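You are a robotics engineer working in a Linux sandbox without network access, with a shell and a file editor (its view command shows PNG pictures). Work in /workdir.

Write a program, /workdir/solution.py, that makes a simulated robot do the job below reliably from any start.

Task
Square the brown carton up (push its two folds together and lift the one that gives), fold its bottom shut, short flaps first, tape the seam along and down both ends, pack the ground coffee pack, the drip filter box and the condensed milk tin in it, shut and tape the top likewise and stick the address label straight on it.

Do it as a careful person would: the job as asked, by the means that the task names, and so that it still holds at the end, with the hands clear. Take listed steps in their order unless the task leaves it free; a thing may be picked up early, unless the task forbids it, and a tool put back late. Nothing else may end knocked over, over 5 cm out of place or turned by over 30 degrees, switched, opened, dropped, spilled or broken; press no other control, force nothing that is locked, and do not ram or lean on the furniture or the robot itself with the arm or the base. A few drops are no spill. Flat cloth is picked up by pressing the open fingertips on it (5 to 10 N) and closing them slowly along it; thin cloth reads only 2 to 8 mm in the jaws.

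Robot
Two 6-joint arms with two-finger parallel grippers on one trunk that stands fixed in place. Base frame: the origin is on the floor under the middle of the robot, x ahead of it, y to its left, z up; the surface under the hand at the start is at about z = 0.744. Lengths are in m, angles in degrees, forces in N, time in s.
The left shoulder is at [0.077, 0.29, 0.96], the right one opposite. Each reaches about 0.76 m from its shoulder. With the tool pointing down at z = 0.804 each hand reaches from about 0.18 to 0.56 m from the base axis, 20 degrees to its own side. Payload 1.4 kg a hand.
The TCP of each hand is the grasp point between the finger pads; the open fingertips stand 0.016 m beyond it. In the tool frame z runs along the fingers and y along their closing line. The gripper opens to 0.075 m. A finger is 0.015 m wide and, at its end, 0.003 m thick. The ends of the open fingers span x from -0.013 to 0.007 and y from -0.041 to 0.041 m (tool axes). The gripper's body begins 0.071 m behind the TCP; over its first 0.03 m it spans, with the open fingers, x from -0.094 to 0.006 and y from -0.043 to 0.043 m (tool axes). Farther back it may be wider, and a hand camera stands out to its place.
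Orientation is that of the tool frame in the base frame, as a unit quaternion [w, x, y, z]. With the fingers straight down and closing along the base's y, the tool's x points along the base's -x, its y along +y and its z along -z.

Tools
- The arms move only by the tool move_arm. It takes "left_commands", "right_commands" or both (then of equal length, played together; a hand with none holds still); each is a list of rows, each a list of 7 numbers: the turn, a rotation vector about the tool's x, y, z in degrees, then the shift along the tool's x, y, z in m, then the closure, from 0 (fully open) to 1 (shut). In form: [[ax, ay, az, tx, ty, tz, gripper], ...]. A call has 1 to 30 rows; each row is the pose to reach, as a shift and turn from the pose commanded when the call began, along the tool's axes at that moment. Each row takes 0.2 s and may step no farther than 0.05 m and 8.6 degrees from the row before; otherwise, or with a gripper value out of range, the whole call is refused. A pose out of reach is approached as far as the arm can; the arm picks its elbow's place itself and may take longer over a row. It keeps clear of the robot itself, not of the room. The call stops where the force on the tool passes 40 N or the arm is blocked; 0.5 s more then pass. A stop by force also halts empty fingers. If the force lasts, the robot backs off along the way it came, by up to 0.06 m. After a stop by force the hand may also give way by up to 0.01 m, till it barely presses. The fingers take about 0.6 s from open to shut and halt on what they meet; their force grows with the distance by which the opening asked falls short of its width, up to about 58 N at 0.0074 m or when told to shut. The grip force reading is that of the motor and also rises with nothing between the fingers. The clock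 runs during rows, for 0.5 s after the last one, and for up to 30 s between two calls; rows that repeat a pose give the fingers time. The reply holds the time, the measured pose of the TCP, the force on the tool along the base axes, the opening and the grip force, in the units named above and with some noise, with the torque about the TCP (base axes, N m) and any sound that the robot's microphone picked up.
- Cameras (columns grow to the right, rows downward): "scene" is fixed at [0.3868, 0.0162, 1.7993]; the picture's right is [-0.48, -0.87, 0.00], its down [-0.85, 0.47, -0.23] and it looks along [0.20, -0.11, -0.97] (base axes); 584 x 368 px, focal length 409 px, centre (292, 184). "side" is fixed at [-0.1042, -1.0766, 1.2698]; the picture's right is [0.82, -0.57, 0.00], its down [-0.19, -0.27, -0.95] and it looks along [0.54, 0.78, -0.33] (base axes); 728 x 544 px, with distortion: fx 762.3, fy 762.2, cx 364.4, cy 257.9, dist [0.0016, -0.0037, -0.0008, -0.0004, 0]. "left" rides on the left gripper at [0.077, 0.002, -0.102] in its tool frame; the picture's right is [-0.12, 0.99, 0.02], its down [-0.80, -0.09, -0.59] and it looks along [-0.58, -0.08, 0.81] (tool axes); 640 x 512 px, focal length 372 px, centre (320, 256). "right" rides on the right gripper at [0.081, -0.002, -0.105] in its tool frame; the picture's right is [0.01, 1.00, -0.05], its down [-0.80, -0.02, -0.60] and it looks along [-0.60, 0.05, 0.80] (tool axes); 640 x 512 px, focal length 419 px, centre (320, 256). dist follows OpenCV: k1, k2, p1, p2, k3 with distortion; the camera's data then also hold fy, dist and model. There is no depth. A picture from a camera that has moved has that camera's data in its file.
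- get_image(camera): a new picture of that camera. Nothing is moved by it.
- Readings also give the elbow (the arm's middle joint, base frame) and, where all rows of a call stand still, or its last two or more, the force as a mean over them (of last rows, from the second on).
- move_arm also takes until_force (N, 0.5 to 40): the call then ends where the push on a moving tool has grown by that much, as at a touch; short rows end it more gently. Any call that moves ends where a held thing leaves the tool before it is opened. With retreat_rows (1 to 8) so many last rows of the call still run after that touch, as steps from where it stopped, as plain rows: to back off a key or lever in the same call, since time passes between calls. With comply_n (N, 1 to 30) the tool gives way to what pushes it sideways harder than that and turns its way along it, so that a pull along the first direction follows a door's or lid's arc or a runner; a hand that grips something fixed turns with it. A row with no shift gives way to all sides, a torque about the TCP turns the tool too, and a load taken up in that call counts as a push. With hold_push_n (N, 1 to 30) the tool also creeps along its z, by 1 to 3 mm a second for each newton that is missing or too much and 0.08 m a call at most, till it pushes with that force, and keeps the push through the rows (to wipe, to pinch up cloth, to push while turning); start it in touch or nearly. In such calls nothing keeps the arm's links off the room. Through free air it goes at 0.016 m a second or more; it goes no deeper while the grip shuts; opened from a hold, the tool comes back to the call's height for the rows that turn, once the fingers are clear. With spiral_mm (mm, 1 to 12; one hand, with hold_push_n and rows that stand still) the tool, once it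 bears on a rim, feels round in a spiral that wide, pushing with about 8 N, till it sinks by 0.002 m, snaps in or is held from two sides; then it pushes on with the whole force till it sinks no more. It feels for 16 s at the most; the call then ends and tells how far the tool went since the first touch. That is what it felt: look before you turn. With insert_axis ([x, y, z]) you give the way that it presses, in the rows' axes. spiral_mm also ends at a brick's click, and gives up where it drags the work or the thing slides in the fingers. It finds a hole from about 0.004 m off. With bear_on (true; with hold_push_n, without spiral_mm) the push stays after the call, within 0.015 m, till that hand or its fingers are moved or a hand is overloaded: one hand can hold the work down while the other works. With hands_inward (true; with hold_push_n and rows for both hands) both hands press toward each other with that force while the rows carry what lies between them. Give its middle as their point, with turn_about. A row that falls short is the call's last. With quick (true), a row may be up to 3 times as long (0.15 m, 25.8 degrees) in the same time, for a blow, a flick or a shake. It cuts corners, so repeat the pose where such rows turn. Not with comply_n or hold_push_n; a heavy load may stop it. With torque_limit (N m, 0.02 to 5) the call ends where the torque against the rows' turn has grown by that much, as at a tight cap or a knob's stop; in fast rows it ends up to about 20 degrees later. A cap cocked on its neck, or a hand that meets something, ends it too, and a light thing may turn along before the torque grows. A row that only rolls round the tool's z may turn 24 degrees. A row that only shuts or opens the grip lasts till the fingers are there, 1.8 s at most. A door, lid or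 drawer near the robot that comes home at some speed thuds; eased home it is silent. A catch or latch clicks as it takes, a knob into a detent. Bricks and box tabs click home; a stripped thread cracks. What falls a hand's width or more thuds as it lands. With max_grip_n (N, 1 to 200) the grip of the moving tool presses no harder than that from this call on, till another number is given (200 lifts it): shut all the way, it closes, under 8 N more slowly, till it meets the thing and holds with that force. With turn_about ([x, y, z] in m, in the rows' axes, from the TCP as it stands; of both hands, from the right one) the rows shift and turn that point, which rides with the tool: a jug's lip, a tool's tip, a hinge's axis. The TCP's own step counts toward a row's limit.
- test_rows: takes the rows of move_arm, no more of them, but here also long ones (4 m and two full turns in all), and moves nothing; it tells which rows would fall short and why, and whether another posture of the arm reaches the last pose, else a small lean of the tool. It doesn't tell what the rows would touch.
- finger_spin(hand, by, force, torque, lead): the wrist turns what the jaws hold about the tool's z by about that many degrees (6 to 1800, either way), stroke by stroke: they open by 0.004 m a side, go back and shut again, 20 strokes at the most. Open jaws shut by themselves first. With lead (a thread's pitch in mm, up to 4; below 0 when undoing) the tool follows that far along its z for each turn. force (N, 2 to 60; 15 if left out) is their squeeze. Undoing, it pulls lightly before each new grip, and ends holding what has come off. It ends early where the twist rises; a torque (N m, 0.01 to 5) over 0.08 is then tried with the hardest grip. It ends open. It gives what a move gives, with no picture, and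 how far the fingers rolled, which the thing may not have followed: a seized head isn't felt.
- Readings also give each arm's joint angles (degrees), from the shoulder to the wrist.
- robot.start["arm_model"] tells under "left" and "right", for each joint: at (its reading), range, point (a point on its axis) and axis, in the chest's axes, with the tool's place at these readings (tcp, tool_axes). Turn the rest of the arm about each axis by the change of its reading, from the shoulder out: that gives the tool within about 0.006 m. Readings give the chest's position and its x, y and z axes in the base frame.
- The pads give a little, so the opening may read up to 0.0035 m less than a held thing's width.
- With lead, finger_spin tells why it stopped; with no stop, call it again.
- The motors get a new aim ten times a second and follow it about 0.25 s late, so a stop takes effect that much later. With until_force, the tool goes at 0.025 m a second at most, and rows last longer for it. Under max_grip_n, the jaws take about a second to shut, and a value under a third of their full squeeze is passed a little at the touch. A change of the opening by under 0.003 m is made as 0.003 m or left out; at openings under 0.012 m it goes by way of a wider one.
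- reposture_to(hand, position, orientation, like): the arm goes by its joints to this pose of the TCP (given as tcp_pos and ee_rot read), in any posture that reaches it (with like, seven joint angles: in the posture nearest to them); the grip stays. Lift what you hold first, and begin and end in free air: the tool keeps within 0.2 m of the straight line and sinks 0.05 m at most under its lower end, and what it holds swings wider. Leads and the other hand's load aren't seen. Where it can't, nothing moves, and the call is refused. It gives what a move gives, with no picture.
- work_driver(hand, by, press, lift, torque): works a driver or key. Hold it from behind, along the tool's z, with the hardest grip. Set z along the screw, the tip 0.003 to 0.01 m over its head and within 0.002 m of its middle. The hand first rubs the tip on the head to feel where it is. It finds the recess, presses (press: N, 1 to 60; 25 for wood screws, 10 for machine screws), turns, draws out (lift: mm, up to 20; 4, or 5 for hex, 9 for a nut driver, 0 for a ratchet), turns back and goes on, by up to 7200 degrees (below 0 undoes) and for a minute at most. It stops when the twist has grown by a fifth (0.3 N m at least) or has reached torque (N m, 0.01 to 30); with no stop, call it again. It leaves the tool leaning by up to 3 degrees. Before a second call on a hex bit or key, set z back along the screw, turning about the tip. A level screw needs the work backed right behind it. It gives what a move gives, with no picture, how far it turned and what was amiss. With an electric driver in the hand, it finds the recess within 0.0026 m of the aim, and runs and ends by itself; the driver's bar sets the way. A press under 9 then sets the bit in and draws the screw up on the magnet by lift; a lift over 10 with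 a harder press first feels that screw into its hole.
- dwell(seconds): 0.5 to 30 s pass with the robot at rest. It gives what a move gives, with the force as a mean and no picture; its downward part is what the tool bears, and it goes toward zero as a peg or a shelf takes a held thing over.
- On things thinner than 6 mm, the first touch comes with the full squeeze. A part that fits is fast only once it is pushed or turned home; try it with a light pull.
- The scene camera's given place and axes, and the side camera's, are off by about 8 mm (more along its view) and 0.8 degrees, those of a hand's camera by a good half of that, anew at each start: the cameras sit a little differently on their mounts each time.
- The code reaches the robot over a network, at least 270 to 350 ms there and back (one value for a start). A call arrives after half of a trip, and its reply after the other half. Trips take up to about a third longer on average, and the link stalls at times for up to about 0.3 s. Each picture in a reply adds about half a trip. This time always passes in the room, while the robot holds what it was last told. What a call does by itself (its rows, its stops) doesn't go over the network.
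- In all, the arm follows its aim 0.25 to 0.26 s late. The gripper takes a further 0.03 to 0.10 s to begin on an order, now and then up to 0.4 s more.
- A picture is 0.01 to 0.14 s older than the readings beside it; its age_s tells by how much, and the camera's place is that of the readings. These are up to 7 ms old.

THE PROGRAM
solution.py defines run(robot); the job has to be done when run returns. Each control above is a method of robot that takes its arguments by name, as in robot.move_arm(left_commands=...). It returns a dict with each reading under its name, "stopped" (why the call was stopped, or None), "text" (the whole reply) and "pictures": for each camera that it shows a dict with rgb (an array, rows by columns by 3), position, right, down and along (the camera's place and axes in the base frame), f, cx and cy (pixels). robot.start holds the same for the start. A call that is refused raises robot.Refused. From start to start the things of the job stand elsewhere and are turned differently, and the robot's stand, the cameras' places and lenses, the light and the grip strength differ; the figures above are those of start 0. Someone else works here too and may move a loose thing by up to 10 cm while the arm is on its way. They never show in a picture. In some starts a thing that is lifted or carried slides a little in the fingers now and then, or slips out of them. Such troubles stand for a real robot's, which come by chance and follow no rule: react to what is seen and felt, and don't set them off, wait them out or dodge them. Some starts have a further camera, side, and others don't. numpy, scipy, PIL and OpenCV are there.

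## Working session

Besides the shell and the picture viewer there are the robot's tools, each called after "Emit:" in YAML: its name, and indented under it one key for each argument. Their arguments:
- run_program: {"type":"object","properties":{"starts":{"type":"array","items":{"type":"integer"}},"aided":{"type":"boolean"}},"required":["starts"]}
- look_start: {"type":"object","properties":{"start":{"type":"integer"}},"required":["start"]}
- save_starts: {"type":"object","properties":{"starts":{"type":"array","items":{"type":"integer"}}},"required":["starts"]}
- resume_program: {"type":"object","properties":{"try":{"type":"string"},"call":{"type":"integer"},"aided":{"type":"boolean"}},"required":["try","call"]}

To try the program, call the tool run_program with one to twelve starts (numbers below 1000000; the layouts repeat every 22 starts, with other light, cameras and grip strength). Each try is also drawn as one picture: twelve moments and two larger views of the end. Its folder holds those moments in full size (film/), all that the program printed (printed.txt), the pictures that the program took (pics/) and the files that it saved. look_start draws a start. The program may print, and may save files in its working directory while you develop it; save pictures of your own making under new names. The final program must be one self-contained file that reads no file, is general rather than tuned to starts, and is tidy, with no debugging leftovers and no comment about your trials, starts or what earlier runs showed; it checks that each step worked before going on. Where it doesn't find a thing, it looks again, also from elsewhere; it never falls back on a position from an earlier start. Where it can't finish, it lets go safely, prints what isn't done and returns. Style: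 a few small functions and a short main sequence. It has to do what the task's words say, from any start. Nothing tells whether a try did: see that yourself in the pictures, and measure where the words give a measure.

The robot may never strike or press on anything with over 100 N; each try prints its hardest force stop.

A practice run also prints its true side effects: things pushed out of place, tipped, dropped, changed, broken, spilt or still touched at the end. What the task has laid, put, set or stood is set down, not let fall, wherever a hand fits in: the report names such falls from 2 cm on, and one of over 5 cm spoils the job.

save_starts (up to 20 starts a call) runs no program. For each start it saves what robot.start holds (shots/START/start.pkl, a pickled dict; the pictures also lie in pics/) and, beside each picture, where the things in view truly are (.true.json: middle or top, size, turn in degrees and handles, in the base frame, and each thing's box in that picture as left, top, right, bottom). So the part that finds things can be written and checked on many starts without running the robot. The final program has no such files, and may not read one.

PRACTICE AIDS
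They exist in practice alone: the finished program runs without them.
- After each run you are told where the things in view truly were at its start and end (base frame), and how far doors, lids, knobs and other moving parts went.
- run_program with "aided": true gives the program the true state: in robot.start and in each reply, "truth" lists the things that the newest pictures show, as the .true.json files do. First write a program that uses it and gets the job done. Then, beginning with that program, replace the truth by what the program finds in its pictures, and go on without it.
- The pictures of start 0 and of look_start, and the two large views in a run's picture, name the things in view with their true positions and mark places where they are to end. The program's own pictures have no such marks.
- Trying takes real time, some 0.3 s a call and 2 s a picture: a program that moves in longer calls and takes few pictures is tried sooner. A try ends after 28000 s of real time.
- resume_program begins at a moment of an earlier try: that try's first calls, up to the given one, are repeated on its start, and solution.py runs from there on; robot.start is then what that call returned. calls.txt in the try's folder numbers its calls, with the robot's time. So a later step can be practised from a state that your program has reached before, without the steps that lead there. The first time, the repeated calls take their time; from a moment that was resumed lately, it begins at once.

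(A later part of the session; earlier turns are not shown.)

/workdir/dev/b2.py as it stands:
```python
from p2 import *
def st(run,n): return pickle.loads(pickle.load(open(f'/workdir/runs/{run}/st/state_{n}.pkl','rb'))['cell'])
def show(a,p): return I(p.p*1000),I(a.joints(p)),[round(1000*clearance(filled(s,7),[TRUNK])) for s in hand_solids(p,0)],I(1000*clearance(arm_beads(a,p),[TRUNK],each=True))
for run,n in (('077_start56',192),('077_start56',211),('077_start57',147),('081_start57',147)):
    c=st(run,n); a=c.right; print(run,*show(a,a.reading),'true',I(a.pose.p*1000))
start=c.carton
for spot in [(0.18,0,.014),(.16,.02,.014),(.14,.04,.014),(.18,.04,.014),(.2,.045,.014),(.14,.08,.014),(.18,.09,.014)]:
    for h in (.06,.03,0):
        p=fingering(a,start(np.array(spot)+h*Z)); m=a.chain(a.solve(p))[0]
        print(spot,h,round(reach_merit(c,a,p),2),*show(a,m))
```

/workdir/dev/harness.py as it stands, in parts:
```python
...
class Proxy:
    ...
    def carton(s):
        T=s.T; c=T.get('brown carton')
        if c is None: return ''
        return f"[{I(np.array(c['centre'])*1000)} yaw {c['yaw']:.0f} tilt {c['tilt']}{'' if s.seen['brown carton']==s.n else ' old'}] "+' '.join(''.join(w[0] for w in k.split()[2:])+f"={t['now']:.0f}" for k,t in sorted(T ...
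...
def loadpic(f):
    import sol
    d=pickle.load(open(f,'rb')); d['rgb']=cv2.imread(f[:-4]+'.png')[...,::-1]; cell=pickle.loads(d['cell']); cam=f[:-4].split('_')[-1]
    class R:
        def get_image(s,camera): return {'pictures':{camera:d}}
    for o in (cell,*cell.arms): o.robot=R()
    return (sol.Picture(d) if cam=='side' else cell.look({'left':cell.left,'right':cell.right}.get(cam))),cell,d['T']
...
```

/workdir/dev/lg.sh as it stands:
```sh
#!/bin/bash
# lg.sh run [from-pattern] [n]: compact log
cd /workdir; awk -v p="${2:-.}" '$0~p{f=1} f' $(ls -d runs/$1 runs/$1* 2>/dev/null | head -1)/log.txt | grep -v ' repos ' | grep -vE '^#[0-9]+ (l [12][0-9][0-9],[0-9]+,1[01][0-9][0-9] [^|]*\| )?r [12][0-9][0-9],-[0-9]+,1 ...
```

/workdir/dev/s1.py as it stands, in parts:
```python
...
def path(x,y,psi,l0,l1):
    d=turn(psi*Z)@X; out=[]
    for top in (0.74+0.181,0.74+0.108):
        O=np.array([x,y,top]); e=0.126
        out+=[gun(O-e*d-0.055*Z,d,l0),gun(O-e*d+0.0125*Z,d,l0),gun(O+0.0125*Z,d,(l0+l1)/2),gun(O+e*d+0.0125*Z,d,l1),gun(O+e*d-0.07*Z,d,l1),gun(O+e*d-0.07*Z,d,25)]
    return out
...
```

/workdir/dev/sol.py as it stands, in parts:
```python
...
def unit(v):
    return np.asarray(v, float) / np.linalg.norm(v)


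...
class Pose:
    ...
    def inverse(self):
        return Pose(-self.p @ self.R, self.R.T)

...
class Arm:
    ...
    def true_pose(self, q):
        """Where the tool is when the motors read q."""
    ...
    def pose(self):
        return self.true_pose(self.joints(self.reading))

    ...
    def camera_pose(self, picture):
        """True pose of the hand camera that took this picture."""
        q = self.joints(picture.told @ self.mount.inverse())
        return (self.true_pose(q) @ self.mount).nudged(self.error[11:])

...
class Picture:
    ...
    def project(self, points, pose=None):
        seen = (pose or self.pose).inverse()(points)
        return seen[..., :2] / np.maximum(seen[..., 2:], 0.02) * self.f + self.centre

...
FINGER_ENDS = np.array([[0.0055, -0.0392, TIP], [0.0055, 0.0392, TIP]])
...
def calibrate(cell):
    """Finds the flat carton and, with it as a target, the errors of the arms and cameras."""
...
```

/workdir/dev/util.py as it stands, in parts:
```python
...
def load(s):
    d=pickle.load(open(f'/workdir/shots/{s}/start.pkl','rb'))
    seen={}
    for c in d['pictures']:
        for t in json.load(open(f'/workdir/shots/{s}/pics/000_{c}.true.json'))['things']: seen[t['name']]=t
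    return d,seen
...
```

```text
truly, at the start (base frame, m): brown carton middle [0.451, -0.059, 0.735], turned -13.0 degrees; ground coffee pack middle [0.392, 0.26, 0.753], turned 150.0 degrees; brown carton inside top [0.441, -0.103, 0.812], turned -13.0 degrees; drip filter box middle [0.513, 0.205, 0.769], turned 99.0 degrees; condensed milk tin middle [0.359, 0.111, 0.762], turned 136.0 degrees; address label middle [0.634, 0.203, 0.809], turned -118.0 degrees; brown carton left bottom flap middle [0.398, -0.135, 0.742], turned to 0.0 degrees (shut 90.0, open 0.0); brown carton left wall middle [0.417, -0.052, 0.742], turned to 2.0 degrees (shut 90.0, open 0.0); brown carton front bottom flap middle [0.431, -0.146, 0.735], turned to 0.0 degrees (shut 90.0, open 0.0); brown carton left top flap middle [0.435, 0.031, 0.742], turned to 0.0 degrees (shut 90.0, open 0.0); brown carton front top flap middle [0.47, 0.027, 0.735], turned to 0.0 degrees (shut 90.0, open 0.0); brown carton back bottom flap middle [0.578, -0.179, 0.744], turned to 0.0 degrees (shut 90.0, open 0.0); brown carton back wall middle [0.597, -0.092, 0.744], turned to 178.0 degrees (shut 90.0, open 0.0); brown carton right bottom flap middle [0.613, -0.182, 0.738], turned to -0.0 degrees (shut 90.0, open 0.0); brown carton back top flap middle [0.616, -0.005, 0.744], turned to 0.0 degrees (shut 90.0, open 0.0); red tape gun middle [0.543, -0.388, 0.763], turned -3.0 degrees
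truly, at the end (base frame, m): brown carton middle [0.511, -0.134, 0.786], turned -97.0 degrees; address label middle [0.463, -0.122, 0.839], turned 172.0 degrees; brown carton right top flap middle [0.425, -0.198, 0.833], turned to 89.9 degrees (shut 90.0, open 0.0); brown carton right wall middle [0.421, -0.236, 0.786], turned to 89.7 degrees (shut 90.0, open 0.0); brown carton back top flap middle [0.396, -0.12, 0.837], turned to 90.2 degrees (shut 90.0, open 0.0); brown carton back wall middle [0.358, -0.116, 0.786], turned to 90.3 degrees (shut 90.0, open 0.0); brown carton left top flap middle [0.444, -0.052, 0.833], turned to 89.9 degrees (shut 90.0, open 0.0); brown carton front top flap middle [0.473, -0.129, 0.837], turned to 90.2 degrees (shut 90.0, open 0.0); brown carton left wall middle [0.449, -0.014, 0.786], turned to 89.7 degrees (shut 90.0, open 0.0); brown carton back bottom flap middle [0.396, -0.12, 0.735], turned to 90.0 degrees (shut 90.0, open 0.0)
truly, parts that move: brown carton left bottom flap turns from 90 (shut) to 0 (open) degrees: 0 at the start, 0 to 95.4 on the way, 89.7 at the end; brown carton left wall turns from 90 (shut) to 0 (open) degrees: 2 at the start, 2 to 135 on the way, 89.7 at the end; brown carton front bottom flap turns from 90 (shut) to 0 (open) degrees: 0 at the start, -0.7 to 90.3 on the way, 90 at the end; brown carton left top flap turns from 90 (shut) to 0 (open) degrees: 0 at the start, -1.5 to 95.8 on the way, 89.9 at the end; brown carton front top flap turns from 90 (shut) to 0 (open) degrees: 0 at the start, -12.1 to 90.3 on the way, 90.2 at the end; brown carton back bottom flap turns from 90 (shut) to 0 (open) degrees: 0 at the start, -11.8 to 90.3 on the way, 90 at the end; brown carton back wall turns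 from 90 (shut) to 0 (open) degrees: 178 at the start, 45 to 178 on the way, 90.3 at the end; brown carton right bottom flap turns from 90 (shut) to 0 (open) degrees: -0 at the start, -0 to 90 on the way, 89.7 at the end

start 86: the program ran to its end; ended at 1315 s after 654 calls; force stops 0; side effects: none; picture: runs/082_start86/film.png
truly, at the start (base frame, m): brown carton middle [0.425, -0.043, 0.747], turned -68.0 degrees; ground coffee pack middle [0.29, 0.207, 0.765], turned 89.0 degrees; brown carton inside top [0.384, -0.059, 0.823], turned -68.0 degrees; drip filter box middle [0.411, 0.2, 0.779], turned 178.0 degrees; condensed milk tin middle [0.397, 0.399, 0.775], turned -83.0 degrees; address label middle [0.594, 0.256, 0.82], turned -80.0 degrees; brown carton left bottom flap middle [0.334, -0.042, 0.753], turned to 0.0 degrees (shut 90.0, open 0.0); brown carton front bottom flap middle [0.343, -0.076, 0.747], turned to 0.0 degrees (shut 90.0, open 0.0); brown carton left wall middle [0.412, -0.01, 0.753], turned to 2.0 degrees (shut 90.0, open 0.0); brown carton back bottom flap middle [0.398, -0.215, 0.756], turned to 0.0 degrees (shut 90.0, open 0.0); brown carton left top flap middle [0.491, 0.021, 0.753], turned to 0.0 degrees (shut 90.0, open 0.0); brown carton back wall middle [0.481, -0.182, 0.756], turned to 178.0 degrees (shut 90.0, open 0.0); brown carton right bottom flap middle [0.415, -0.246, 0.749], turned to -0.0 degrees (shut 90.0, open 0.0); brown carton front top flap middle [0.508, -0.01, 0.747], turned to 0.0 degrees (shut 90.0, open 0.0); label feeder middle [0.619, 0.26, 0.782], turned -80.0 degrees; brown carton right wall middle [0.494, -0.215, 0.749], turned to 2.0 degrees (shut 90.0, open 0.0)
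truly, at the end (base frame, m): brown carton middle [0.458, -0.136, 0.797], turned -97.0 degrees; address label middle [0.415, -0.132, 0.85], turned 172.0 degrees; brown carton right top flap middle [0.372, -0.2, 0.844], turned to 89.8 degrees (shut 90.0, open 0.0); brown carton right wall middle [0.368, -0.238, 0.797], turned to 89.5 degrees (shut 90.0, open 0.0); brown carton back top flap middle [0.343, -0.123, 0.848], turned to 90.1 degrees (shut 90.0, open 0.0); brown carton left top flap middle [0.391, -0.054, 0.844], turned to 89.8 degrees (shut 90.0, open 0.0); brown carton left wall middle [0.395, -0.016, 0.797], turned to 89.5 degrees (shut 90.0, open 0.0); brown carton front top flap middle [0.42, -0.131, 0.848], turned to 90.1 degrees (shut 90.0, open 0.0); brown carton back wall middle [0.305, -0.118, 0.797], turned to 90.5 degrees (shut 90.0, open 0.0); brown carton back bottom flap middle [0.343, -0.123, 0.747], turned to 90.0 degrees (shut 90.0, open 0.0); red tape gun middle [0.538, -0.427, 0.774], turned 71.0 degrees
truly, parts that move: brown carton left bottom flap turns from 90 (shut) to 0 (open) degrees: 0 at the start, 0 to 93 on the way, 89.7 at the end; brown carton front bottom flap turns from 90 (shut) to 0 (open) degrees: 0 at the start, -0.8 to 90.3 on the way, 90 at the end; brown carton left wall turns from 90 (shut) to 0 (open) degrees: 2 at the start, 2 to 135 on the way, 89.5 at the end; brown carton back bottom flap turns from 90 (shut) to 0 (open) degrees: 0 at the start, -11.1 to 90.3 on the way, 90 at the end; brown carton left top flap turns from 90 (shut) to 0 (open) degrees: 0 at the start, -0.7 to 94.4 on the way, 89.8 at the end; brown carton back wall turns from 90 (shut) to 0 (open) degrees: 178 at the start, 45 to 178 on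 the way, 90.5 at the end; brown carton right bottom flap turns from 90 (shut) to 0 (open) degrees: -0 at the start, -0 to 94 on the way, 89.7 at the end; brown carton front top flap turns from 90 (shut) to 0 (open) degrees: 0 at the start, -11.8 to 90.2 on the way, 90.1 at the end

start 87: the program ran to its end; ended at 1321 s after 688 calls; force stops 0; side effects: none; picture: runs/082_start87/film.png
truly, at the start (base frame, m): brown carton middle [0.474, -0.053, 0.739], turned -32.0 degrees; ground coffee pack middle [0.399, 0.219, 0.758], turned 76.0 degrees; brown carton inside top [0.45, -0.091, 0.815], turned -32.0 degrees; drip filter box middle [0.528, 0.171, 0.772], turned 21.0 degrees; condensed milk tin middle [0.486, 0.331, 0.766], turned -1.0 degrees; address label middle [0.641, 0.156, 0.812], turned -86.0 degrees; brown carton left bottom flap middle [0.399, -0.107, 0.745], turned to 0.0 degrees (shut 90.0, open 0.0); brown carton left wall middle [0.444, -0.034, 0.745], turned to 2.0 degrees (shut 90.0, open 0.0); brown carton front bottom flap middle [0.427, -0.128, 0.739], turned to 0.0 degrees (shut 90.0, open 0.0); brown carton left top flap middle [0.488, 0.038, 0.745], turned to 0.0 degrees (shut 90.0, open 0.0); brown carton front top flap middle [0.52, 0.023, 0.739], turned to 0.0 degrees (shut 90.0, open 0.0); brown carton back bottom flap middle [0.555, -0.207, 0.748], turned to 0.0 degrees (shut 90.0, open 0.0); brown carton back wall middle [0.601, -0.131, 0.748], turned to 178.0 degrees (shut 90.0, open 0.0); brown carton right bottom flap middle [0.587, -0.222, 0.741], turned to -0.0 degrees (shut 90.0, open 0.0); brown carton back top flap middle [0.648, -0.055, 0.748], turned to 0.0 degrees (shut 90.0, open 0.0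)
truly, at the end (base frame, m): brown carton middle [0.487, -0.181, 0.789], turned -99.0 degrees; address label middle [0.443, -0.168, 0.842], turned 171.0 degrees; brown carton right top flap middle [0.4, -0.243, 0.836], turned to 89.8 degrees (shut 90.0, open 0.0); brown carton back top flap middle [0.373, -0.165, 0.84], turned to 90.1 degrees (shut 90.0, open 0.0); brown carton right wall middle [0.394, -0.281, 0.789], turned to 89.4 degrees (shut 90.0, open 0.0); brown carton back wall middle [0.335, -0.159, 0.789], turned to 90.6 degrees (shut 90.0, open 0.0); brown carton front top flap middle [0.45, -0.175, 0.84], turned to 90.1 degrees (shut 90.0, open 0.0); brown carton left top flap middle [0.423, -0.097, 0.836], turned to 89.8 degrees (shut 90.0, open 0.0); brown carton left wall middle [0.428, -0.06, 0.789], turned to 89.4 degrees (shut 90.0, open 0.0); brown carton back bottom flap middle [0.373, -0.165, 0.739], turned to 90.0 degrees (shut 90.0, open 0.0); red tape gun middle [0.517, -0.437, 0.766], turned 33.0 degrees
truly, parts that move: brown carton left bottom flap turns from 90 (shut) to 0 (open) degrees: 0 at the start, 0 to 102 on the way, 89.7 at the end; brown carton left wall turns from 90 (shut) to 0 (open) degrees: 2 at the start, 2 to 135 on the way, 89.4 at the end; brown carton front bottom flap turns from 90 (shut) to 0 (open) degrees: 0 at the start, -0.4 to 90.3 on the way, 90 at the end; brown carton left top flap turns from 90 (shut) to 0 (open) degrees: 0 at the start, -1.4 to 98.4 on the way, 89.8 at the end; brown carton front top flap turns from 90 (shut) to 0 (open) degrees: 0 at the start, -12.5 to 90.1 on the way, 90.1 at the end; brown carton back bottom flap turns from 90 (shut) to 0 (open) degrees: 0 at the start, -12 to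 90.3 on the way, 90 at the end; brown carton back wall turns from 90 (shut) to 0 (open) degrees: 178 at the start, 45 to 178 on the way, 90.6 at the end; brown carton right bottom flap turns from 90 (shut) to 0 (open) degrees: -0 at the start, -0 to 90 on the way, 89.7 at the end
```

```bash
cd /workdir; cp -r src /workdir/dev/src_082; for s in 70 73 75 77 78 81 82 83 85 86 87; do echo "== $s $(grep -hE 'NOTE STOP|OOR|leant|thud|crack|left the' runs/082_start$s/log.txt | sed 's/.*g=[0-9]* //' | cut -c1-75 | tr '\n' ';')"; done; cd dev; python3 ro.py '082*' | sed -E 's/ ln[0-9]+ cant-?[0-9]+ w[0-9]+ \|//g; s/[ijln] -?[0-9]+,(-?[0-9]+),-?[0-9]+/\1/g' | tr -d '\r' | tr -s ' \n' ' ' | sed 's/082:/\n/g'; cd ..; echo; W=200 dev/lg.sh 082_start79 'MARK cleared' 14
```

```text
== 70 stopped in row 1 (left hand): the held thing left the tool; the commanded p;  NOTE STOPPED clear_away stopped in row 1 (left hand): the held thing left;stopped in row 7 (left hand): the held thing left the tool; the commanded p;  NOTE STOPPED pack stopped in row 7 (left hand): the held thing left the t;
== 73   NOTE STOPPED bring_gun the gun has been moved;stopped in row 2 (left hand): the held thing left the tool; the commanded p;  NOTE STOPPED pack stopped in row 2 (left hand): the held thing left the t;  NOTE STOPPED bring_gun the gun has been moved;
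== 75 
== 77   NOTE STOPPED clear_away the drip filter box has been moved;
== 78 stopped in row 4 (right hand): the held thing left the tool; the commanded ;  NOTE STOPPED clear_away stopped in row 4 (right hand): the held thing lef;stopped in row 4 (right hand): the held thing left the tool; the commanded ;  NOTE STOPPED clear_away stopped in row 4 (right hand): the held thing lef;  NOTE STOPPED tip_over the carton has been moved;  NOTE STOPPED tip_over the carton has been moved;  NOTE STOPPED tip_over the carton has been moved;  NOTE STOPPED tip_over the carton has been moved;  NOTE STOPPED stand_up the fingers missed the flap;  NOTE STOPPED pack the drip filter box has been moved;
== 81 
== 82 
== 83   NOTE STOPPED pack the ground coffee pack has been moved;
== 85   NOTE STOPPED pack the grip missed;
== 86   NOTE STOPPED pack the ground coffee pack has been moved;
== 87   NOTE STOPPED bring_gun the gun has been moved;

70 0 -3 -5 -2 ############### 4 3 8 7 ############### 
73 0 3 1 0 ############### -1 2 -2 3 ############### 
75 -4 -5 -5 -3 ############### 2 -1 1 3 ############### 
77 -5 0 2 1 ############### -3 -2 4 4 ############### 
78 -2 -1 -1 -3 ############### 1 0 0 0 ############### 
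81 -5 1 0 3 ############### -3 -3 1 3 ############### 
82 -4 -5 -7 -7 ############### 0 -3 -3 -3 ############### 
83 -5 -3 -4 -2 ############### 4 2 2 5 ############### 
85 1 -3 -8 -9 ############### 0 -1 -1 -1 ############### 
86 1 0 -3 -3 ############### 3 0 3 5 ############### 
87 -3 -2 -1 -3 ############### 4 1 4 -1 ############### 
MARK cleared 173
#174 l 188,172,1074 d=-1,0,0/0 F=-1,2,-2 g=74 | r 184,-235,1073 d=-1,1,0/0 F=0,-2,-2 g=74
  SEEN carton 289,-197 -116 0 q=0.96 err 2,3,-56/0 [291,-195,737 yaw -116 tilt 0] lw=2
#178 l 340,-122,782 d=-5,3,0/1 F=0,0,1 g=0 | r 232,-355,787 d=-4,2,1/1 F=1,0,0 g=0
  CLOSE -3,3 1 q=0.97
#180 l 341,-126,758 d=1,-14,20/4 F=-1,2,3 g=0 | r 231,-355,766 d=-5,3,11/2 F=3,0,17 g=0 stopped in row 6 (right hand): the force on the tool passed its limit at 52 N (the readings are from after the s
  NOTE STOPPED drag_flat stopped in row 6 (right hand): the force on the tool passed its limit at 52 N (the readings are from after the stop)
#181 r 205,-341,776 d=-28,15,9/8 F=-3,0,32 g=74
#182 r 235,-372,924 d=3,-2,-4/1 F=0,1,-2 g=75
#183 l 342,-127,760 d=0,-2,2/0 F=3,-2,0 g=75
#184 l 346,-107,916 d=3,-4,-1/1 F=1,0,-3 g=75
#185 r 230,-369,926 d=-2,1,-2/1 F=1,2,-2 g=75
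#187 l 343,-103,916 d=-1,0,0/0 F=-1,0,-3 g=75
#188 l 347,-84,1077 d=2,-4,2/1 F=-4,4,-3 g=75
```

```bash
cd /workdir; grep -H gauge runs/08[12]_*/log.txt | sed 's/runs.//;s/.log.txt//' | tr '\n' ' '; echo; grep -h "force on the tool" runs/082_start79/log.txt | grep '^#' | cut -c1-130; cd dev; cat > b3.py <<'E'
from b2 import *
E
cat > b3.py <<'E'
from p2 import *
import re
def st(run,n): return pickle.loads(pickle.load(open(f'{run}/st/state_{n}.pkl','rb'))['cell'])
for run in sorted(glob.glob('/workdir/runs/08[12]_*')):
    L=open(run+'/log.txt').read(); i=L.find('MARK cleared'); j=L.find('MARK room')
    m=re.search(r'CLOSE.*\n#(\d+) (.*)',L[i:j if j>0 else None])
    if not m: continue
    c=st(run,int(m[1])); b=c.carton.inverse()
    print(run[-11:],'table',round(c.table*1000),*[f"{a.side[0]} r={np.hypot(*(a.pose.p-a.shoulder)[:2])*1000:.0f} tipz {b(a.pose(POINT))[2]*1000:.0f} want {b(a.true_pose(a.wanted)(POINT))[2]*1000:.0f} F {a.force[2]:.0f} |" for a in c.arms],I(c.right.error[:11]))
E
python3 b3.py
```

```text
081_start46:gauge -14,6,0 081_start50:gauge -8,-4,-2 081_start52:gauge -4,5,-1 081_start54:gauge -6,-1,2 081_start56:gauge -5,0,0 081_start57:gauge -3,1,1 081_start58:gauge -3,9,0 081_start62:gauge -11,10,3 082_start70:gauge 2,-3,-1 082_start73:gauge -7,-4,-1 082_start75:gauge -3,-8,1 082_start77:gauge -4,-2,2 082_start78:gauge -7,7,0 082_start79:gauge -4,1,-8 082_start81:gauge 0,-5,-2 082_start82:gauge 1,1,2 082_start83:gauge -11,2,-4 082_start85:gauge -2,3,1 082_start86:gauge -5,-17,-4 082_start87:gauge 5,10,-1 
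#180 l 341,-126,758 d=1,-14,20/4 F=-1,2,3 g=0 | r 231,-355,766 d=-5,3,11/2 F=3,0,17 g=0 stopped in row 6 (right hand): the force o
#208 l 345,-131,758 d=5,-19,20/5 F=1,0,1 g=0 | r 213,-366,766 d=3,3,11/1 F=2,0,5 g=0 stopped in row 5 (right hand): the force on t
#223 l 346,-120,755 d=4,-10,18/3 F=0,2,6 g=0 | r 228,-372,766 d=-4,5,11/2 F=2,-1,19 g=0 stopped in row 7 (right hand): the force o
#240 l 350,-124,757 d=1,-14,20/4 F=1,1,6 g=0 | r 231,-372,765 d=-5,4,10/2 F=2,-1,20 g=0 stopped in row 7 (right hand): the force o
#255 l 355,-124,758 d=1,-13,20/4 F=3,-2,4 g=0 | r 232,-370,762 d=-9,6,8/3 F=2,-2,28 g=0 stopped in row 6 (right hand): the force o
#270 l 364,-124,756 d=2,-13,19/4 F=2,1,5 g=0 | r 240,-370,765 d=-6,4,11/2 F=3,0,19 g=0 stopped in row 7 (right hand): the force on
081_start46 table 735 l r=466 tipz 8 want -2 F 14 | r r=407 tipz 12 want 5 F 16 | 0,0,0,0,-2,-3,0,0,-6,4,3
081_start50 table 740 l r=496 tipz 8 want -1 F 16 | r r=312 tipz 11 want 6 F 10 | 0,-1,1,4,1,-3,0,1,20,-2,-2
081_start52 table 740 l r=578 tipz 8 want -11 F 15 | r r=551 tipz 11 want 7 F 17 | 1,0,0,1,2,-1,0,0,4,7,1
081_start54 table 738 l r=383 tipz 7 want 2 F 12 | r r=424 tipz 11 want 7 F 15 | -1,0,-1,3,-2,-1,0,0,6,-3,0
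081_start56 table 737 l r=612 tipz 7 want -10 F 15 | r r=292 tipz 13 want 7 F 14 | 0,-1,1,-1,-1,-1,0,1,-3,-2,4
081_start58 table 732 l r=586 tipz 6 want -7 F 16 | r r=381 tipz 13 want 7 F 17 | 0,0,0,0,2,1,0,1,6,12,5
081_start62 table 734 l r=500 tipz 8 want -0 F 16 | r r=409 tipz 13 want 5 F 15 | 0,0,0,3,-2,-2,0,0,4,9,4
082_start70 table 741 l r=489 tipz 8 want 2 F 16 | r r=347 tipz 12 want 10 F 15 | 0,0,-1,0,0,7,0,0,0,-9,0
082_start73 table 745 l r=585 tipz 6 want -7 F 17 | r r=400 tipz 12 want 4 F 14 | 0,-1,-1,1,1,-1,0,1,1,0,1
082_start75 table 737 l r=501 tipz 8 want -4 F 16 | r r=515 tipz 12 want 8 F 17 | 0,-1,0,4,1,1,0,1,14,-2,-1
082_start77 table 734 l r=535 tipz 8 want -6 F 15 | r r=570 tipz 12 want 1 F 19 | -1,-1,0,-3,-1,-1,0,0,-14,1,1
082_start78 table 737 l r=608 tipz 6 want -9 F 16 | r r=289 tipz 12 want 10 F 11 | 0,-1,0,0,-1,0,0,1,-3,3,2
082_start79 table 728 l r=510 tipz 17 want -4 F 3 | r r=180 tipz 23 want 23 F 17 | 0,1,0,0,1,5,0,2,-4,2,3
082_start81 table 742 l r=479 tipz 7 want 2 F 14 | r r=522 tipz 11 want 8 F 17 | 0,0,0,-1,0,1,0,0,-4,-5,-3
082_start82 table 736 l r=482 tipz 8 want 1 F 15 | r r=407 tipz 13 want 4 F 16 | 0,0,1,0,0,-1,0,0,6,1,5
082_start83 table 732 l r=536 tipz 6 want -3 F 12 | r r=384 tipz 12 want 6 F 14 | -1,-1,0,0,0,3,0,0,-6,1,-2
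082_start85 table 735 l r=437 tipz 8 want 1 F 16 | r r=591 tipz 12 want 5 F 20 | -1,-1,1,2,0,0,0,0,6,9,0
082_start86 table 741 l r=438 tipz 7 want 2 F 11 | r r=422 tipz 12 want 6 F 18 | 0,-1,0,-1,1,-1,0,0,-8,-10,-1
082_start87 table 736 l r=450 tipz 9 want -0 F 16 | r r=585 tipz 11 want 5 F 18 | 0,-1,0,-1,0,0,0,0,7,7,1
```

```bash
cd /workdir; cat src/d_calibrate.py; cd dev; cat > b4.py <<'E'
from p2 import *
def st(run,n): return pickle.loads(pickle.load(open(f'{run}/st/state_{n}.pkl','rb'))['cell'])
for run in ['081_start57','082_start79','082_start78','082_start86','082_start70']:
    c=st('/workdir/runs/'+run,'cal'); print(run,*[a.error.round(1) for a in c.arms],c.scene_error.round(1),sep='\n ')
E
python3 b4.py
```

```text
# ---------------------------------------------------------------- calibration on the flat carton

FLAT_MIDDLE = np.array([0.0755, 0, 0.0127])


def flat_outline():
    """Points on the flat carton's upper edges, the ways along and out of them; the slots come last.

    The frame lies on the table under the middle of the lower long wall, x toward the fold that lifts.
    """
    edges = [((-0.111, -0.045), (-0.111, 0.045), -X, 8), ((0.262, -0.048), (0.262, 0.048), X, 8)]
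    for s in (1, -1):
        edges += [((-0.107, s * 0.1232), (0.037, s * 0.1232), s * Y, 14),
                  ((0.043, s * 0.1267), (0.258, s * 0.1267), s * Y, 20),
                  ((-0.1071, s * 0.05), (-0.1071, s * 0.123), -X, 8), ((0.2581, s * 0.053), (0.2581, s * 0.126), X, 8)]
    edges += [((x, s * 0.056), (x, s * 0.123), out, 6) for s in (1, -1) for x, out in ((0.0374, X), (0.0429, -X))]
    flat = np.concatenate([np.linspace(a, b, count + 2)[1:-1] for a, b, _, count in edges])
    outward = np.concatenate([[out] * count for _, _, out, count in edges])
    return np.c_[flat, np.interp(flat[:, 0], [-0.11, 0.04], [0.0075, 0.0127])], np.cross(outward, Z), outward


def match_flat(picture, carton, reaches, leeway):
    """Fits the camera's pose to the flat carton; returns the matched points, pixels and normals."""
    points, along, outward = flat_outline()
    image, start, x = picture.cardness(), picture.pose, np.zeros(6)
    for reach in reaches:
        use = slice(None if reach * np.linalg.norm(start.p - carton.p) / picture.f < 0.004 else -24)
        found, pixels, normals = find_edges(picture, image, carton(points[use]), along[use] @ carton.R.T,
                                            outward[use] @ carton.R.T, reach)
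        model = points[use][found]

        def misfit(x):
            return np.r_[((picture.project(carton(model), start.nudged(x)) - pixels) * normals).sum(1),
                         x / np.repeat(leeway, 3) * reach / 6]

        fit = least_squares(misfit, x, loss="cauchy", f_scale=reach / 5, max_nfev=20)
        x, picture.pose = fit.x, start.nudged(fit.x)
    good = np.abs(fit.fun[:-6]) < 1.2
    return model[good], pixels[good], normals[good]


def find_flat(picture, table):
    """Rough pose of the flat carton in the scene picture."""
    step = 0.003
    grid = ground_grid(table + FLAT_MIDDLE[2], step)
    warm, lime = picture.tints()
    card = np.where(picture.hidden, 0, np.where((np.abs(warm - 0.58) < 0.25) & (np.abs(lime - 0.03) < 0.11), 1, -1))
    card = np.nan_to_num(picture.sample(card, grid))
    u, v = np.mgrid[-85:86, -85:86] * step
    best = (-np.inf,)
    for yaw in range(-180, 0, 4):
        along, across = np.abs(np.stack([u, v], -1) @ turn(yaw * Z)[:2, :2]).transpose(2, 0, 1)
        beyond = np.maximum(along - 0.183, across - 0.125)
        kernel = np.float32(beyond < 0) - ((beyond >= 0) & (beyond < 0.02))
        score = cv2.filter2D(card, -1, kernel / np.abs(kernel).sum(), borderType=cv2.BORDER_CONSTANT)
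        best = max(best, (score.max(), yaw, *grid.reshape(-1, 3)[score.argmax(), :2]))
    if best[0] < 0.35:
        raise Failed("the flat carton was not found")

    def slot_darkness(pose):
        x, y = np.meshgrid(np.arange(0.022, 0.058, 0.002), np.r_[-0.11:-0.06:0.005, 0.06:0.11:0.005])
        shade = picture.sample(np.where(picture.hidden, np.nan, picture.rgb[..., 0]),
                               pose(np.stack([x, y, 0 * x + FLAT_MIDDLE[2]], -1)))
        return np.nansum(np.median(shade, 1) - shade.min(1))

    _, yaw, x, y = best
    return max((level(x, y, table, yaw + half) @ Pose(-FLAT_MIDDLE * X) for half in (0, 180)), key=slot_darkness)


def carton_seen(picture, guess, reaches, leeway):
    """Pose of the flat carton as this picture's camera has it, and the matches behind it."""
    camera = picture.pose
    matches = match_flat(picture, guess, reaches, leeway)
    seen, picture.pose = camera @ picture.pose.inverse() @ guess, camera
    middle = seen(FLAT_MIDDLE)
    return level(*middle, heading(seen.R[:, 0])) @ Pose(-FLAT_MIDDLE), matches


def viewpoints(arm, carton, count):
    """Joint angles, as unlike as can be, from which the hand camera sees the flat carton."""
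    random, middle, found = np.random.default_rng(0), carton(FLAT_MIDDLE), []
    for _ in range(4000):
        R = turn(random.uniform(-100, 100) * Z) @ turn(random.uniform(-55, 35) * Y) @ turn(random.uniform(-40, 40) * X) @ DOWN
        pose = Pose(middle - R @ (unit([-0.55, 0, 0.83]) * random.uniform(0.33, 0.42) + arm.mount.p), R)
        q, parts = arm.joints(pose), pose([[0, 0, 0], [0.1, 0, -0.12], [-0.09, 0, -0.08], [-0.045, 0, -0.2]])
        if (min((q - JOINT_LOW).min(), (JOINT_HIGH - q).min()) > 12 and 30 < q[4] < 150 and q[2] > 55
                and parts[:, 2].min() > middle[2] + 0.14 and parts[:, 0].min() > 0.2 and parts[:, 1].max() < 0.28
                and ((parts - middle)[:, :2] @ unit(middle[:2])).max() < 0.08):
            found.append(q)
    found = np.array(found)
    chosen = [found[np.abs(found - found.mean(0)).sum(1).argmin()]]
    while len(chosen) < count:
        apart = np.linalg.norm((found[:, None] - np.array(chosen)) * [1, 1, 1, 1, 1, 0.6], axis=2).min(1)
        chosen.append(found[apart.argmax()])
    return sorted(chosen, key=lambda q: q[5])


FINGER_ENDS = np.array([[0.0055, -0.0392, TIP], [0.0055, 0.0392, TIP]])


def find_fingertips(arm, pictures):
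    """Pixels of the open fingers' ends: the one place that never shows card."""
    card = np.max([picture.rgb[..., 0] - picture.rgb[..., 2] for picture in pictures], 0)
    tips = []
    for end, root in zip(*(pictures[0].project(FINGER_ENDS + shift, arm.mount) for shift in (0 * Z, -0.01 * Z))):
        patch = cv2.resize(cv2.getRectSubPix(card, (91, 91), tuple(end)), None, fx=4, fy=4)
        low, high = np.percentile(patch, [3, 70])
        labels, _ = ndimage.label(patch < (low + high) / 2)
        finger = np.argwhere(labels == np.bincount(labels[labels > 0]).argmax())[:, ::-1]
        forward = finger @ unit(end - root)
        tips.append(end + (finger[forward > forward.max() - 8].mean(0) + 0.5) / 4 - 45.5)
    return np.array(tips)


def fit_errors(arms, views, tips, scene, carton):
    """Fits both arms' errors, the scene camera's and the carton's pose to all matched pictures."""
    spread = np.array([1.2, 1.2, 1.2, 4, 3, 3, 0.2, 0.6, 25, 25, 25, 3, 3, 8, 0.5, 0.5, 0.5])
    usual = np.eye(17)[7]

    def off(picture, camera, placed, model, pixels, normals):
        return 0.25 * ((picture.project(placed(model), camera) - pixels) * normals).sum(1)

    def misfit(x):
        placed = carton.nudged(np.r_[x[:3], 0, 0, x[3]])
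        parts = [off(scene[0], scene[0].told.nudged(x[4:10]), placed, *scene[1]) * 4,
                 x[4:10] / [5, 5, 12, 0.6, 0.6, 0.6]]
        for arm, error in zip(arms, x[10:].reshape(2, -1)):
            arm.error = error
            parts += [off(picture, arm.camera_pose(picture), placed, *matches) for picture, matches in views[arm]]
            parts += [(error - usual) / spread, (arm.true_pose(arm.home).p - arm.chain(arm.home)[0].p) / 0.008,
                      2 * (views[arm][0][0].project(FINGER_ENDS, arm.mount.nudged(error[11:])) - tips[arm]).ravel()]
        return np.concatenate(parts)

    fit = least_squares(misfit, np.zeros(44), x_scale="jac", max_nfev=6)
    fit = least_squares(misfit, fit.x, x_scale="jac", loss="soft_l1", max_nfev=12)
    if np.median(np.abs(misfit(fit.x))) > 0.6:
        raise Failed("the cameras and arms could not be matched up")
    return carton.nudged(np.r_[fit.x[:3], 0, 0, fit.x[3]]), fit.x[4:10]


def tone_of(pictures, carton):
    """What a camera makes of the table's warmth and the flat carton's greenness, and how light they are."""
    grid = carton(np.mgrid[-0.18:0.33:0.01, -0.19:0.2:0.01, 0.01:1].T[0])
    shades = np.concatenate([picture.sample(np.where(picture.hidden[..., None], np.nan, picture.shades), grid)
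                             for picture in pictures]).reshape(-1, 3)
    split = np.nanpercentile(shades[:, 0], [15, 85]).mean()
    table, card = np.median(shades[shades[:, 0] < split], 0), np.median(shades[shades[:, 0] > split], 0)
    return np.float32([table[0], card[1], max(table[2], card[2])])


081_start57
 [ 1.1  0.1 -0.3 -1.2 -0.5  1.3  0.1  0.5  9.4  2.5  6.5  1.1 -1.  -8.8 -0.2  0.  -0.2]
 [-1.  -0.1  1.2 -0.7  0.6  2.7  0.   1.   0.5  3.5  6.6 -0.9 -1.3  2.  -0.6 -0.4 -0.5]
 [ 3.6  1.3 10.3  0.3 -0.1 -0.4]
082_start79
 [ 1.   0.5 -1.  -0.6 -0.4  1.8  0.1  0.5  7.2  1.  -4.1 -2.2 -2.1  1.  -0.1 -0.4 -0. ]
 [-0.1  0.5 -0.4  0.2  0.5  5.4 -0.   1.7 -4.1  1.9  3.4 -0.8 -0.1  9.7  0.4  0.1 -2.5]
 [-0.5  0.2 -6.4  0.  -0.3 -0.4]
082_start78
 [-0.8 -0.8  0.6  0.3 -1.2 -1.7  0.1  0.5 -4.3  2.2  1.4  0.4 -3.4 -2.3 -0.2 -0.1  0.1]
 [-0.1 -1.   0.  -0.4 -1.  -0.3  0.1  0.6 -3.4  2.8  1.6  3.5 -4.8  0.   0.1 -0.1 -0.5]
 [-3.4 -5.8 14.6  0.6  0.2  0.2]
082_start86
 [  1.3  -0.1   0.1  -1.6   0.3  -4.6   0.    0.3  -1.8 -13.3  -0.6  -4.7  -4.4  -5.    0.6  -0.6   0.1]
 [ -0.4  -0.7   0.2  -1.1   1.1  -1.    0.1   0.4  -8.4 -10.4  -1.3   1.1  -3.1   3.2  -0.5  -0.4  -0.3]
 [ 1.3 -1.6 -2.7  0.2  0.4  0.1]
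082_start70
 [ 0.4  0.3 -0.  -0.4  1.   5.1  0.   0.3  6.3 -0.3  2.7  2.1 -5.9 -4.9 -0.4 -0.1  0.2]
 [ 0.2  0.3 -0.6 -0.3  0.1  7.4  0.   0.2 -0.2 -8.6  0.3 -1.  -1.2  7.  -0.4  0.4 -0. ]
 [-1.9 -0.3 14.8 -0.3 -0.  -0.1]
```

```bash
cd /workdir/dev; cat > cal6.py <<'E'
# offline re-run of calibrate() on a run's saved pictures
from p2 import *
import sol,os
def recal(run):
    S=pickle.load(open(run+'/st/state_cal.pkl','rb')); n=S['n']
    fs=[f for f in sorted(glob.glob(run+'/*_p_*.pkl')) if int(os.path.basename(f)[:3])<=n]
    pics=[loadpic(f) for f in fs]; c=pics[0][1]; it=iter(p[0] for p in pics)
    c.park=lambda *a:0; c.look=lambda arm=None:next(it)
    for a in c.arms: a.go=lambda *a:0
    keep={}; fe=sol.fit_errors
    def spy(arms,views,tips,scene,carton): keep.update(views={k:list(v) for k,v in views.items()},tips=tips,scene=scene); return fe(arms,views,tips,scene,carton)
    sol.fit_errors=spy
    try: sol.calibrate(c)
    finally: sol.fit_errors=fe
    t=S['T'].get('brown carton')
    return c,keep,(c.carton.p-[*t['centre'][:2],t['foot_top_z'][0]] if t else np.zeros(3))
if __name__=='__main__':
  for run in [r for a in sys.argv[1:] for r in sorted(glob.glob('/workdir/runs/'+a))]:
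    c,k,g=recal(run); print(run[-11:],'gauge',I(g*1000))
    for a in c.arms:
        r=[(len(m[0]),np.sqrt(np.mean(((p.project(c.carton(m[0]),a.camera_pose(p))-m[1])*m[2]).sum(1)**2))) for p,m in k['views'][a]]
        print('  ',a.side[0],' '.join(f'{n}:{e:.1f}' for n,e in r),'tips',I((k['tips'][a]-k['views'][a][0][0].project(FINGER_ENDS,a.mount)).ravel()),'sag %.1f'%a.error[7],'mount',a.error[11:].round(1))
E
python3 cal6.py 082_start79 081_start57 082_start70 082_start83
```

```text
082_start79 gauge -4,1,-8
   l 56:1.1 89:1.5 68:1.3 81:0.9 69:0.9 79:1.0 80:1.5 75:1.0 76:1.4 56:1.2 tips 8,5,10,5 sag 0.5 mount [-2.2 -2.1  1.  -0.1 -0.4 -0. ]
   r 65:1.5 60:1.0 64:1.2 72:1.4 77:0.8 77:1.1 70:0.8 66:0.8 72:1.5 71:2.6 65:0.6 tips -8,-45,11,6 sag 1.7 mount [-0.8 -0.1  9.7  0.4  0.1 -2.5]
081_start57 gauge -3,1,1
   l 62:0.6 85:1.4 83:0.8 76:1.5 81:0.8 74:0.9 75:0.8 71:0.6 77:0.9 57:1.2 tips 2,3,-9,4 sag 0.5 mount [ 1.1 -1.  -8.8 -0.2  0.  -0.2]
   r 60:0.6 53:0.5 56:1.2 60:1.2 57:1.1 71:0.9 71:0.9 72:1.1 72:1.4 61:0.5 tips 4,-2,7,0 sag 1.0 mount [-0.9 -1.3  2.  -0.6 -0.4 -0.5]
082_start70 gauge 2,-3,-1
   l 82:0.4 69:1.6 70:0.9 71:1.2 89:1.6 93:1.0 83:1.6 78:0.8 66:1.4 62:1.1 tips -1,15,-8,16 sag 0.3 mount [ 2.1 -5.9 -4.9 -0.4 -0.1  0.2]
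   r 110:0.8 83:0.6 88:1.3 75:1.4 81:1.5 104:1.0 99:1.1 54:2.1 85:1.4 98:0.6 tips -6,-1,4,0 sag 0.2 mount [-1.  -1.2  7.  -0.4  0.4 -0. ]
082_start83 gauge -11,2,-4
   l 107:1.5 92:1.1 91:0.9 82:1.1 81:1.7 59:1.8 86:0.7 74:1.3 88:1.1 72:1.0 tips 5,1,11,0 sag 0.9 mount [-2.4 -1.4  3.5 -0.2 -0.1  0.1]
   r 108:0.5 87:0.7 66:1.9 100:1.1 91:0.9 107:1.0 77:1.2 79:1.9 69:1.8 75:1.9 116:0.5 tips -1,-7,7,-5 sag 0.5 mount [-0.6  0.3  5.2 -0.6 -0.2 -0.1]
```

```bash
cd /workdir/dev; cat > cal7.py <<'E'
from p2 import *
import os
def tipsof(a,pictures,mode):
    w=np.array([p.rgb[...,0]-p.rgb[...,2] for p in pictures])
    if mode==0: card=w.max(0)
    if mode==1: card=np.ptp(w,axis=0)
    if mode==2: card=np.ptp(w,axis=0)+np.max([p.rgb[...,0] for p in pictures],0)/2
    out=[];pat=[]
    for end,root in zip(*(pictures[0].project(FINGER_ENDS+s,a.mount) for s in (0*Z,-0.01*Z))):
        patch=cv2.resize(cv2.getRectSubPix(np.float32(card),(91,91),tuple(end)),None,fx=4,fy=4)
        low,high=np.percentile(patch,[3,70])
        labels,_=ndimage.label(patch<(low+high)/2)
        finger=np.argwhere(labels==np.bincount(labels[labels>0]).argmax())[:,::-1]
        forward=finger@unit(end-root)
        out+=list((finger[forward>forward.max()-8].mean(0)+0.5)/4-45.5); pat.append(((patch[::4,::4]-low)/(high-low)*200).clip(0,255))
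    return np.array(out),np.hstack(pat)
tiles=[]
for run in [r for a in sys.argv[1:] for r in sorted(glob.glob('/workdir/runs/'+a))]:
    if not os.path.exists(run+'/st/state_cal.pkl'): continue
    n=pickle.load(open(run+'/st/state_cal.pkl','rb'))['n']
    for side in ('left','right'):
        P=[loadpic(f) for f in sorted(glob.glob(run+f'/*_p_{side}.pkl')) if int(os.path.basename(f)[:3])<=n]
        a=getattr(P[0][1],side); r=[tipsof(a,[p[0] for p in P],m) for m in range(3)]
        if np.ptp([x[0] for x in r],axis=0).max()>3 or abs(r[0][0][1]-r[0][0][3])>5:
            print(run[-11:],side,*[I(x[0]) for x in r],sep='  '); tiles.append(np.hstack([x[1] for x in r]))
tiles+=[0*tiles[0]]*(len(tiles)%2)
cv2.imwrite('/workdir/pics/m.png',np.vstack([np.hstack(tiles[i:i+2]) for i in range(0,len(tiles),2)]))
E
python3 cal7.py '07[237]_*' '08[12]_*' '061_*'
```

```text
/072_start3  left  -5,2,7,0  31,-31,7,0  -4,2,7,0
/072_start4  left  1,7,2,6  43,-45,2,6  1,7,2,6
/073_start3  left  -5,2,7,0  32,-31,7,0  -4,2,7,0
073_start31  left  -9,14,18,9  -9,14,17,9  -9,14,17,9
073_start31  right  10,-5,15,-4  42,-33,15,-4  10,-6,15,-4
073_start32  left  5,-7,-3,-6  43,-45,-3,-6  43,-45,-3,-6
/077_start3  left  -5,2,7,0  30,-31,7,0  -4,2,7,0
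077_start46  left  -3,-1,-4,-2  45,-44,-5,-2  -3,-1,-5,-2
077_start50  left  6,12,4,12  43,-8,4,12  6,11,4,11
077_start50  right  0,10,6,10  0,10,-44,-45  0,10,6,10
077_start51  left  8,-2,5,-4  43,-45,5,-4  43,-45,5,-4
077_start60  left  -22,-3,-16,-4  41,-44,-16,-4  -21,-3,-16,-4
077_start62  left  8,17,-9,20  22,-44,-10,18  18,-44,-9,19
077_start63  right  3,2,-1,1  19,-44,-19,0  3,1,-1,1
081_start46  left  -3,-1,-4,-2  26,-44,-5,-2  -3,-2,-5,-2
081_start50  left  6,12,4,12  43,-45,4,12  6,11,4,11
081_start50  right  0,10,6,11  0,10,-44,-45  0,10,6,10
081_start52  left  3,14,-2,15  43,-45,-2,14  3,14,-2,15
081_start54  left  -6,15,-15,15  43,-45,-15,15  -6,15,-15,15
081_start62  left  8,17,-9,20  27,-44,-9,18  23,-44,-9,19
082_start70  left  -1,15,-8,16  43,-36,-8,15  0,15,-8,15
082_start73  left  -7,14,-16,14  44,-45,-16,14  -7,14,-16,14
082_start75  right  4,10,2,9  43,-39,2,9  -6,1,2,8
082_start79  right  -8,-45,11,6  13,6,11,4  13,6,11,5
082_start81  left  10,25,-1,26  41,-40,-1,26  10,25,-1,26
082_start82  left  -10,-7,-1,-6  44,-45,-1,-6  -10,-7,-1,-7
082_start86  left  21,17,13,17  43,-45,13,17  21,17,13,16
082_start87  left  -3,23,-3,24  44,-45,-3,24  29,-40,-3,24
061_start10  left  1,1,-6,1  44,-45,-28,-9  1,0,-7,1
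061_start10  right  3,10,-13,7  34,-30,-13,7  45,-17,-13,7
061_start11  left  -1,11,-11,12  43,-45,-44,-6  -1,11,-30,3
061_start11  right  6,14,8,14  39,-45,8,14  6,14,8,14
061_start12  left  -4,12,-4,13  -4,12,-41,-45  -4,12,-5,13
061_start12  right  21,-11,8,-13  33,-44,8,-13  29,-24,8,-13
061_start14  left  -3,9,-12,9  -3,9,6,-36  -3,9,-13,7
061_start14  right  19,2,8,0  44,-45,-44,-45  26,-10,8,0
061_start15  left  -1,17,-5,18  44,-45,-14,-2  0,17,-5,18
061_start15  right  -18,-5,-13,-5  42,-45,-13,-5  41,-44,-14,-5
061_start19  left  -6,2,-12,4  -5,2,-44,-45  -5,2,-45,-44
061_start19  right  8,-3,10,-2  23,-10,12,-36  9,-4,10,-3
/061_start2  left  10,-1,11,-2  43,-45,11,-3  10,-1,11,-2
/061_start2  right  10,0,5,-1  43,-45,5,-1  26,-42,5,-1
/061_start4  left  1,8,2,6  43,-45,-44,-45  43,-17,2,6
/061_start4  right  25,2,22,3  43,-45,-44,-45  43,-37,22,3
/061_start6  left  1,7,4,6  1,7,-16,15  1,7,5,5
/061_start6  right  4,-17,22,-13  43,-45,20,-14  5,-17,21,-13
/061_start7  left  -8,0,6,0  -8,0,-43,-45  -8,0,6,0
/061_start7  right  -4,2,-6,5  44,-19,-6,5  -4,2,-6,5
/061_start8  left  5,6,5,5  6,6,-32,-44  6,6,5,5
/061_start8  right  5,-14,13,-13  5,-26,13,-13  5,-14,13,-13
/061_start9  left  -3,6,14,3  -13,-27,-38,-26  -2,5,13,3
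/061_start9  right  7,-2,15,-3  44,-45,-44,-39  8,-4,15,-3[ WARN:0@25.421] global loadsave.cpp:1063 imwrite_ Unsupported depth image for selected encoder is fallbacked to CV_8U.
```

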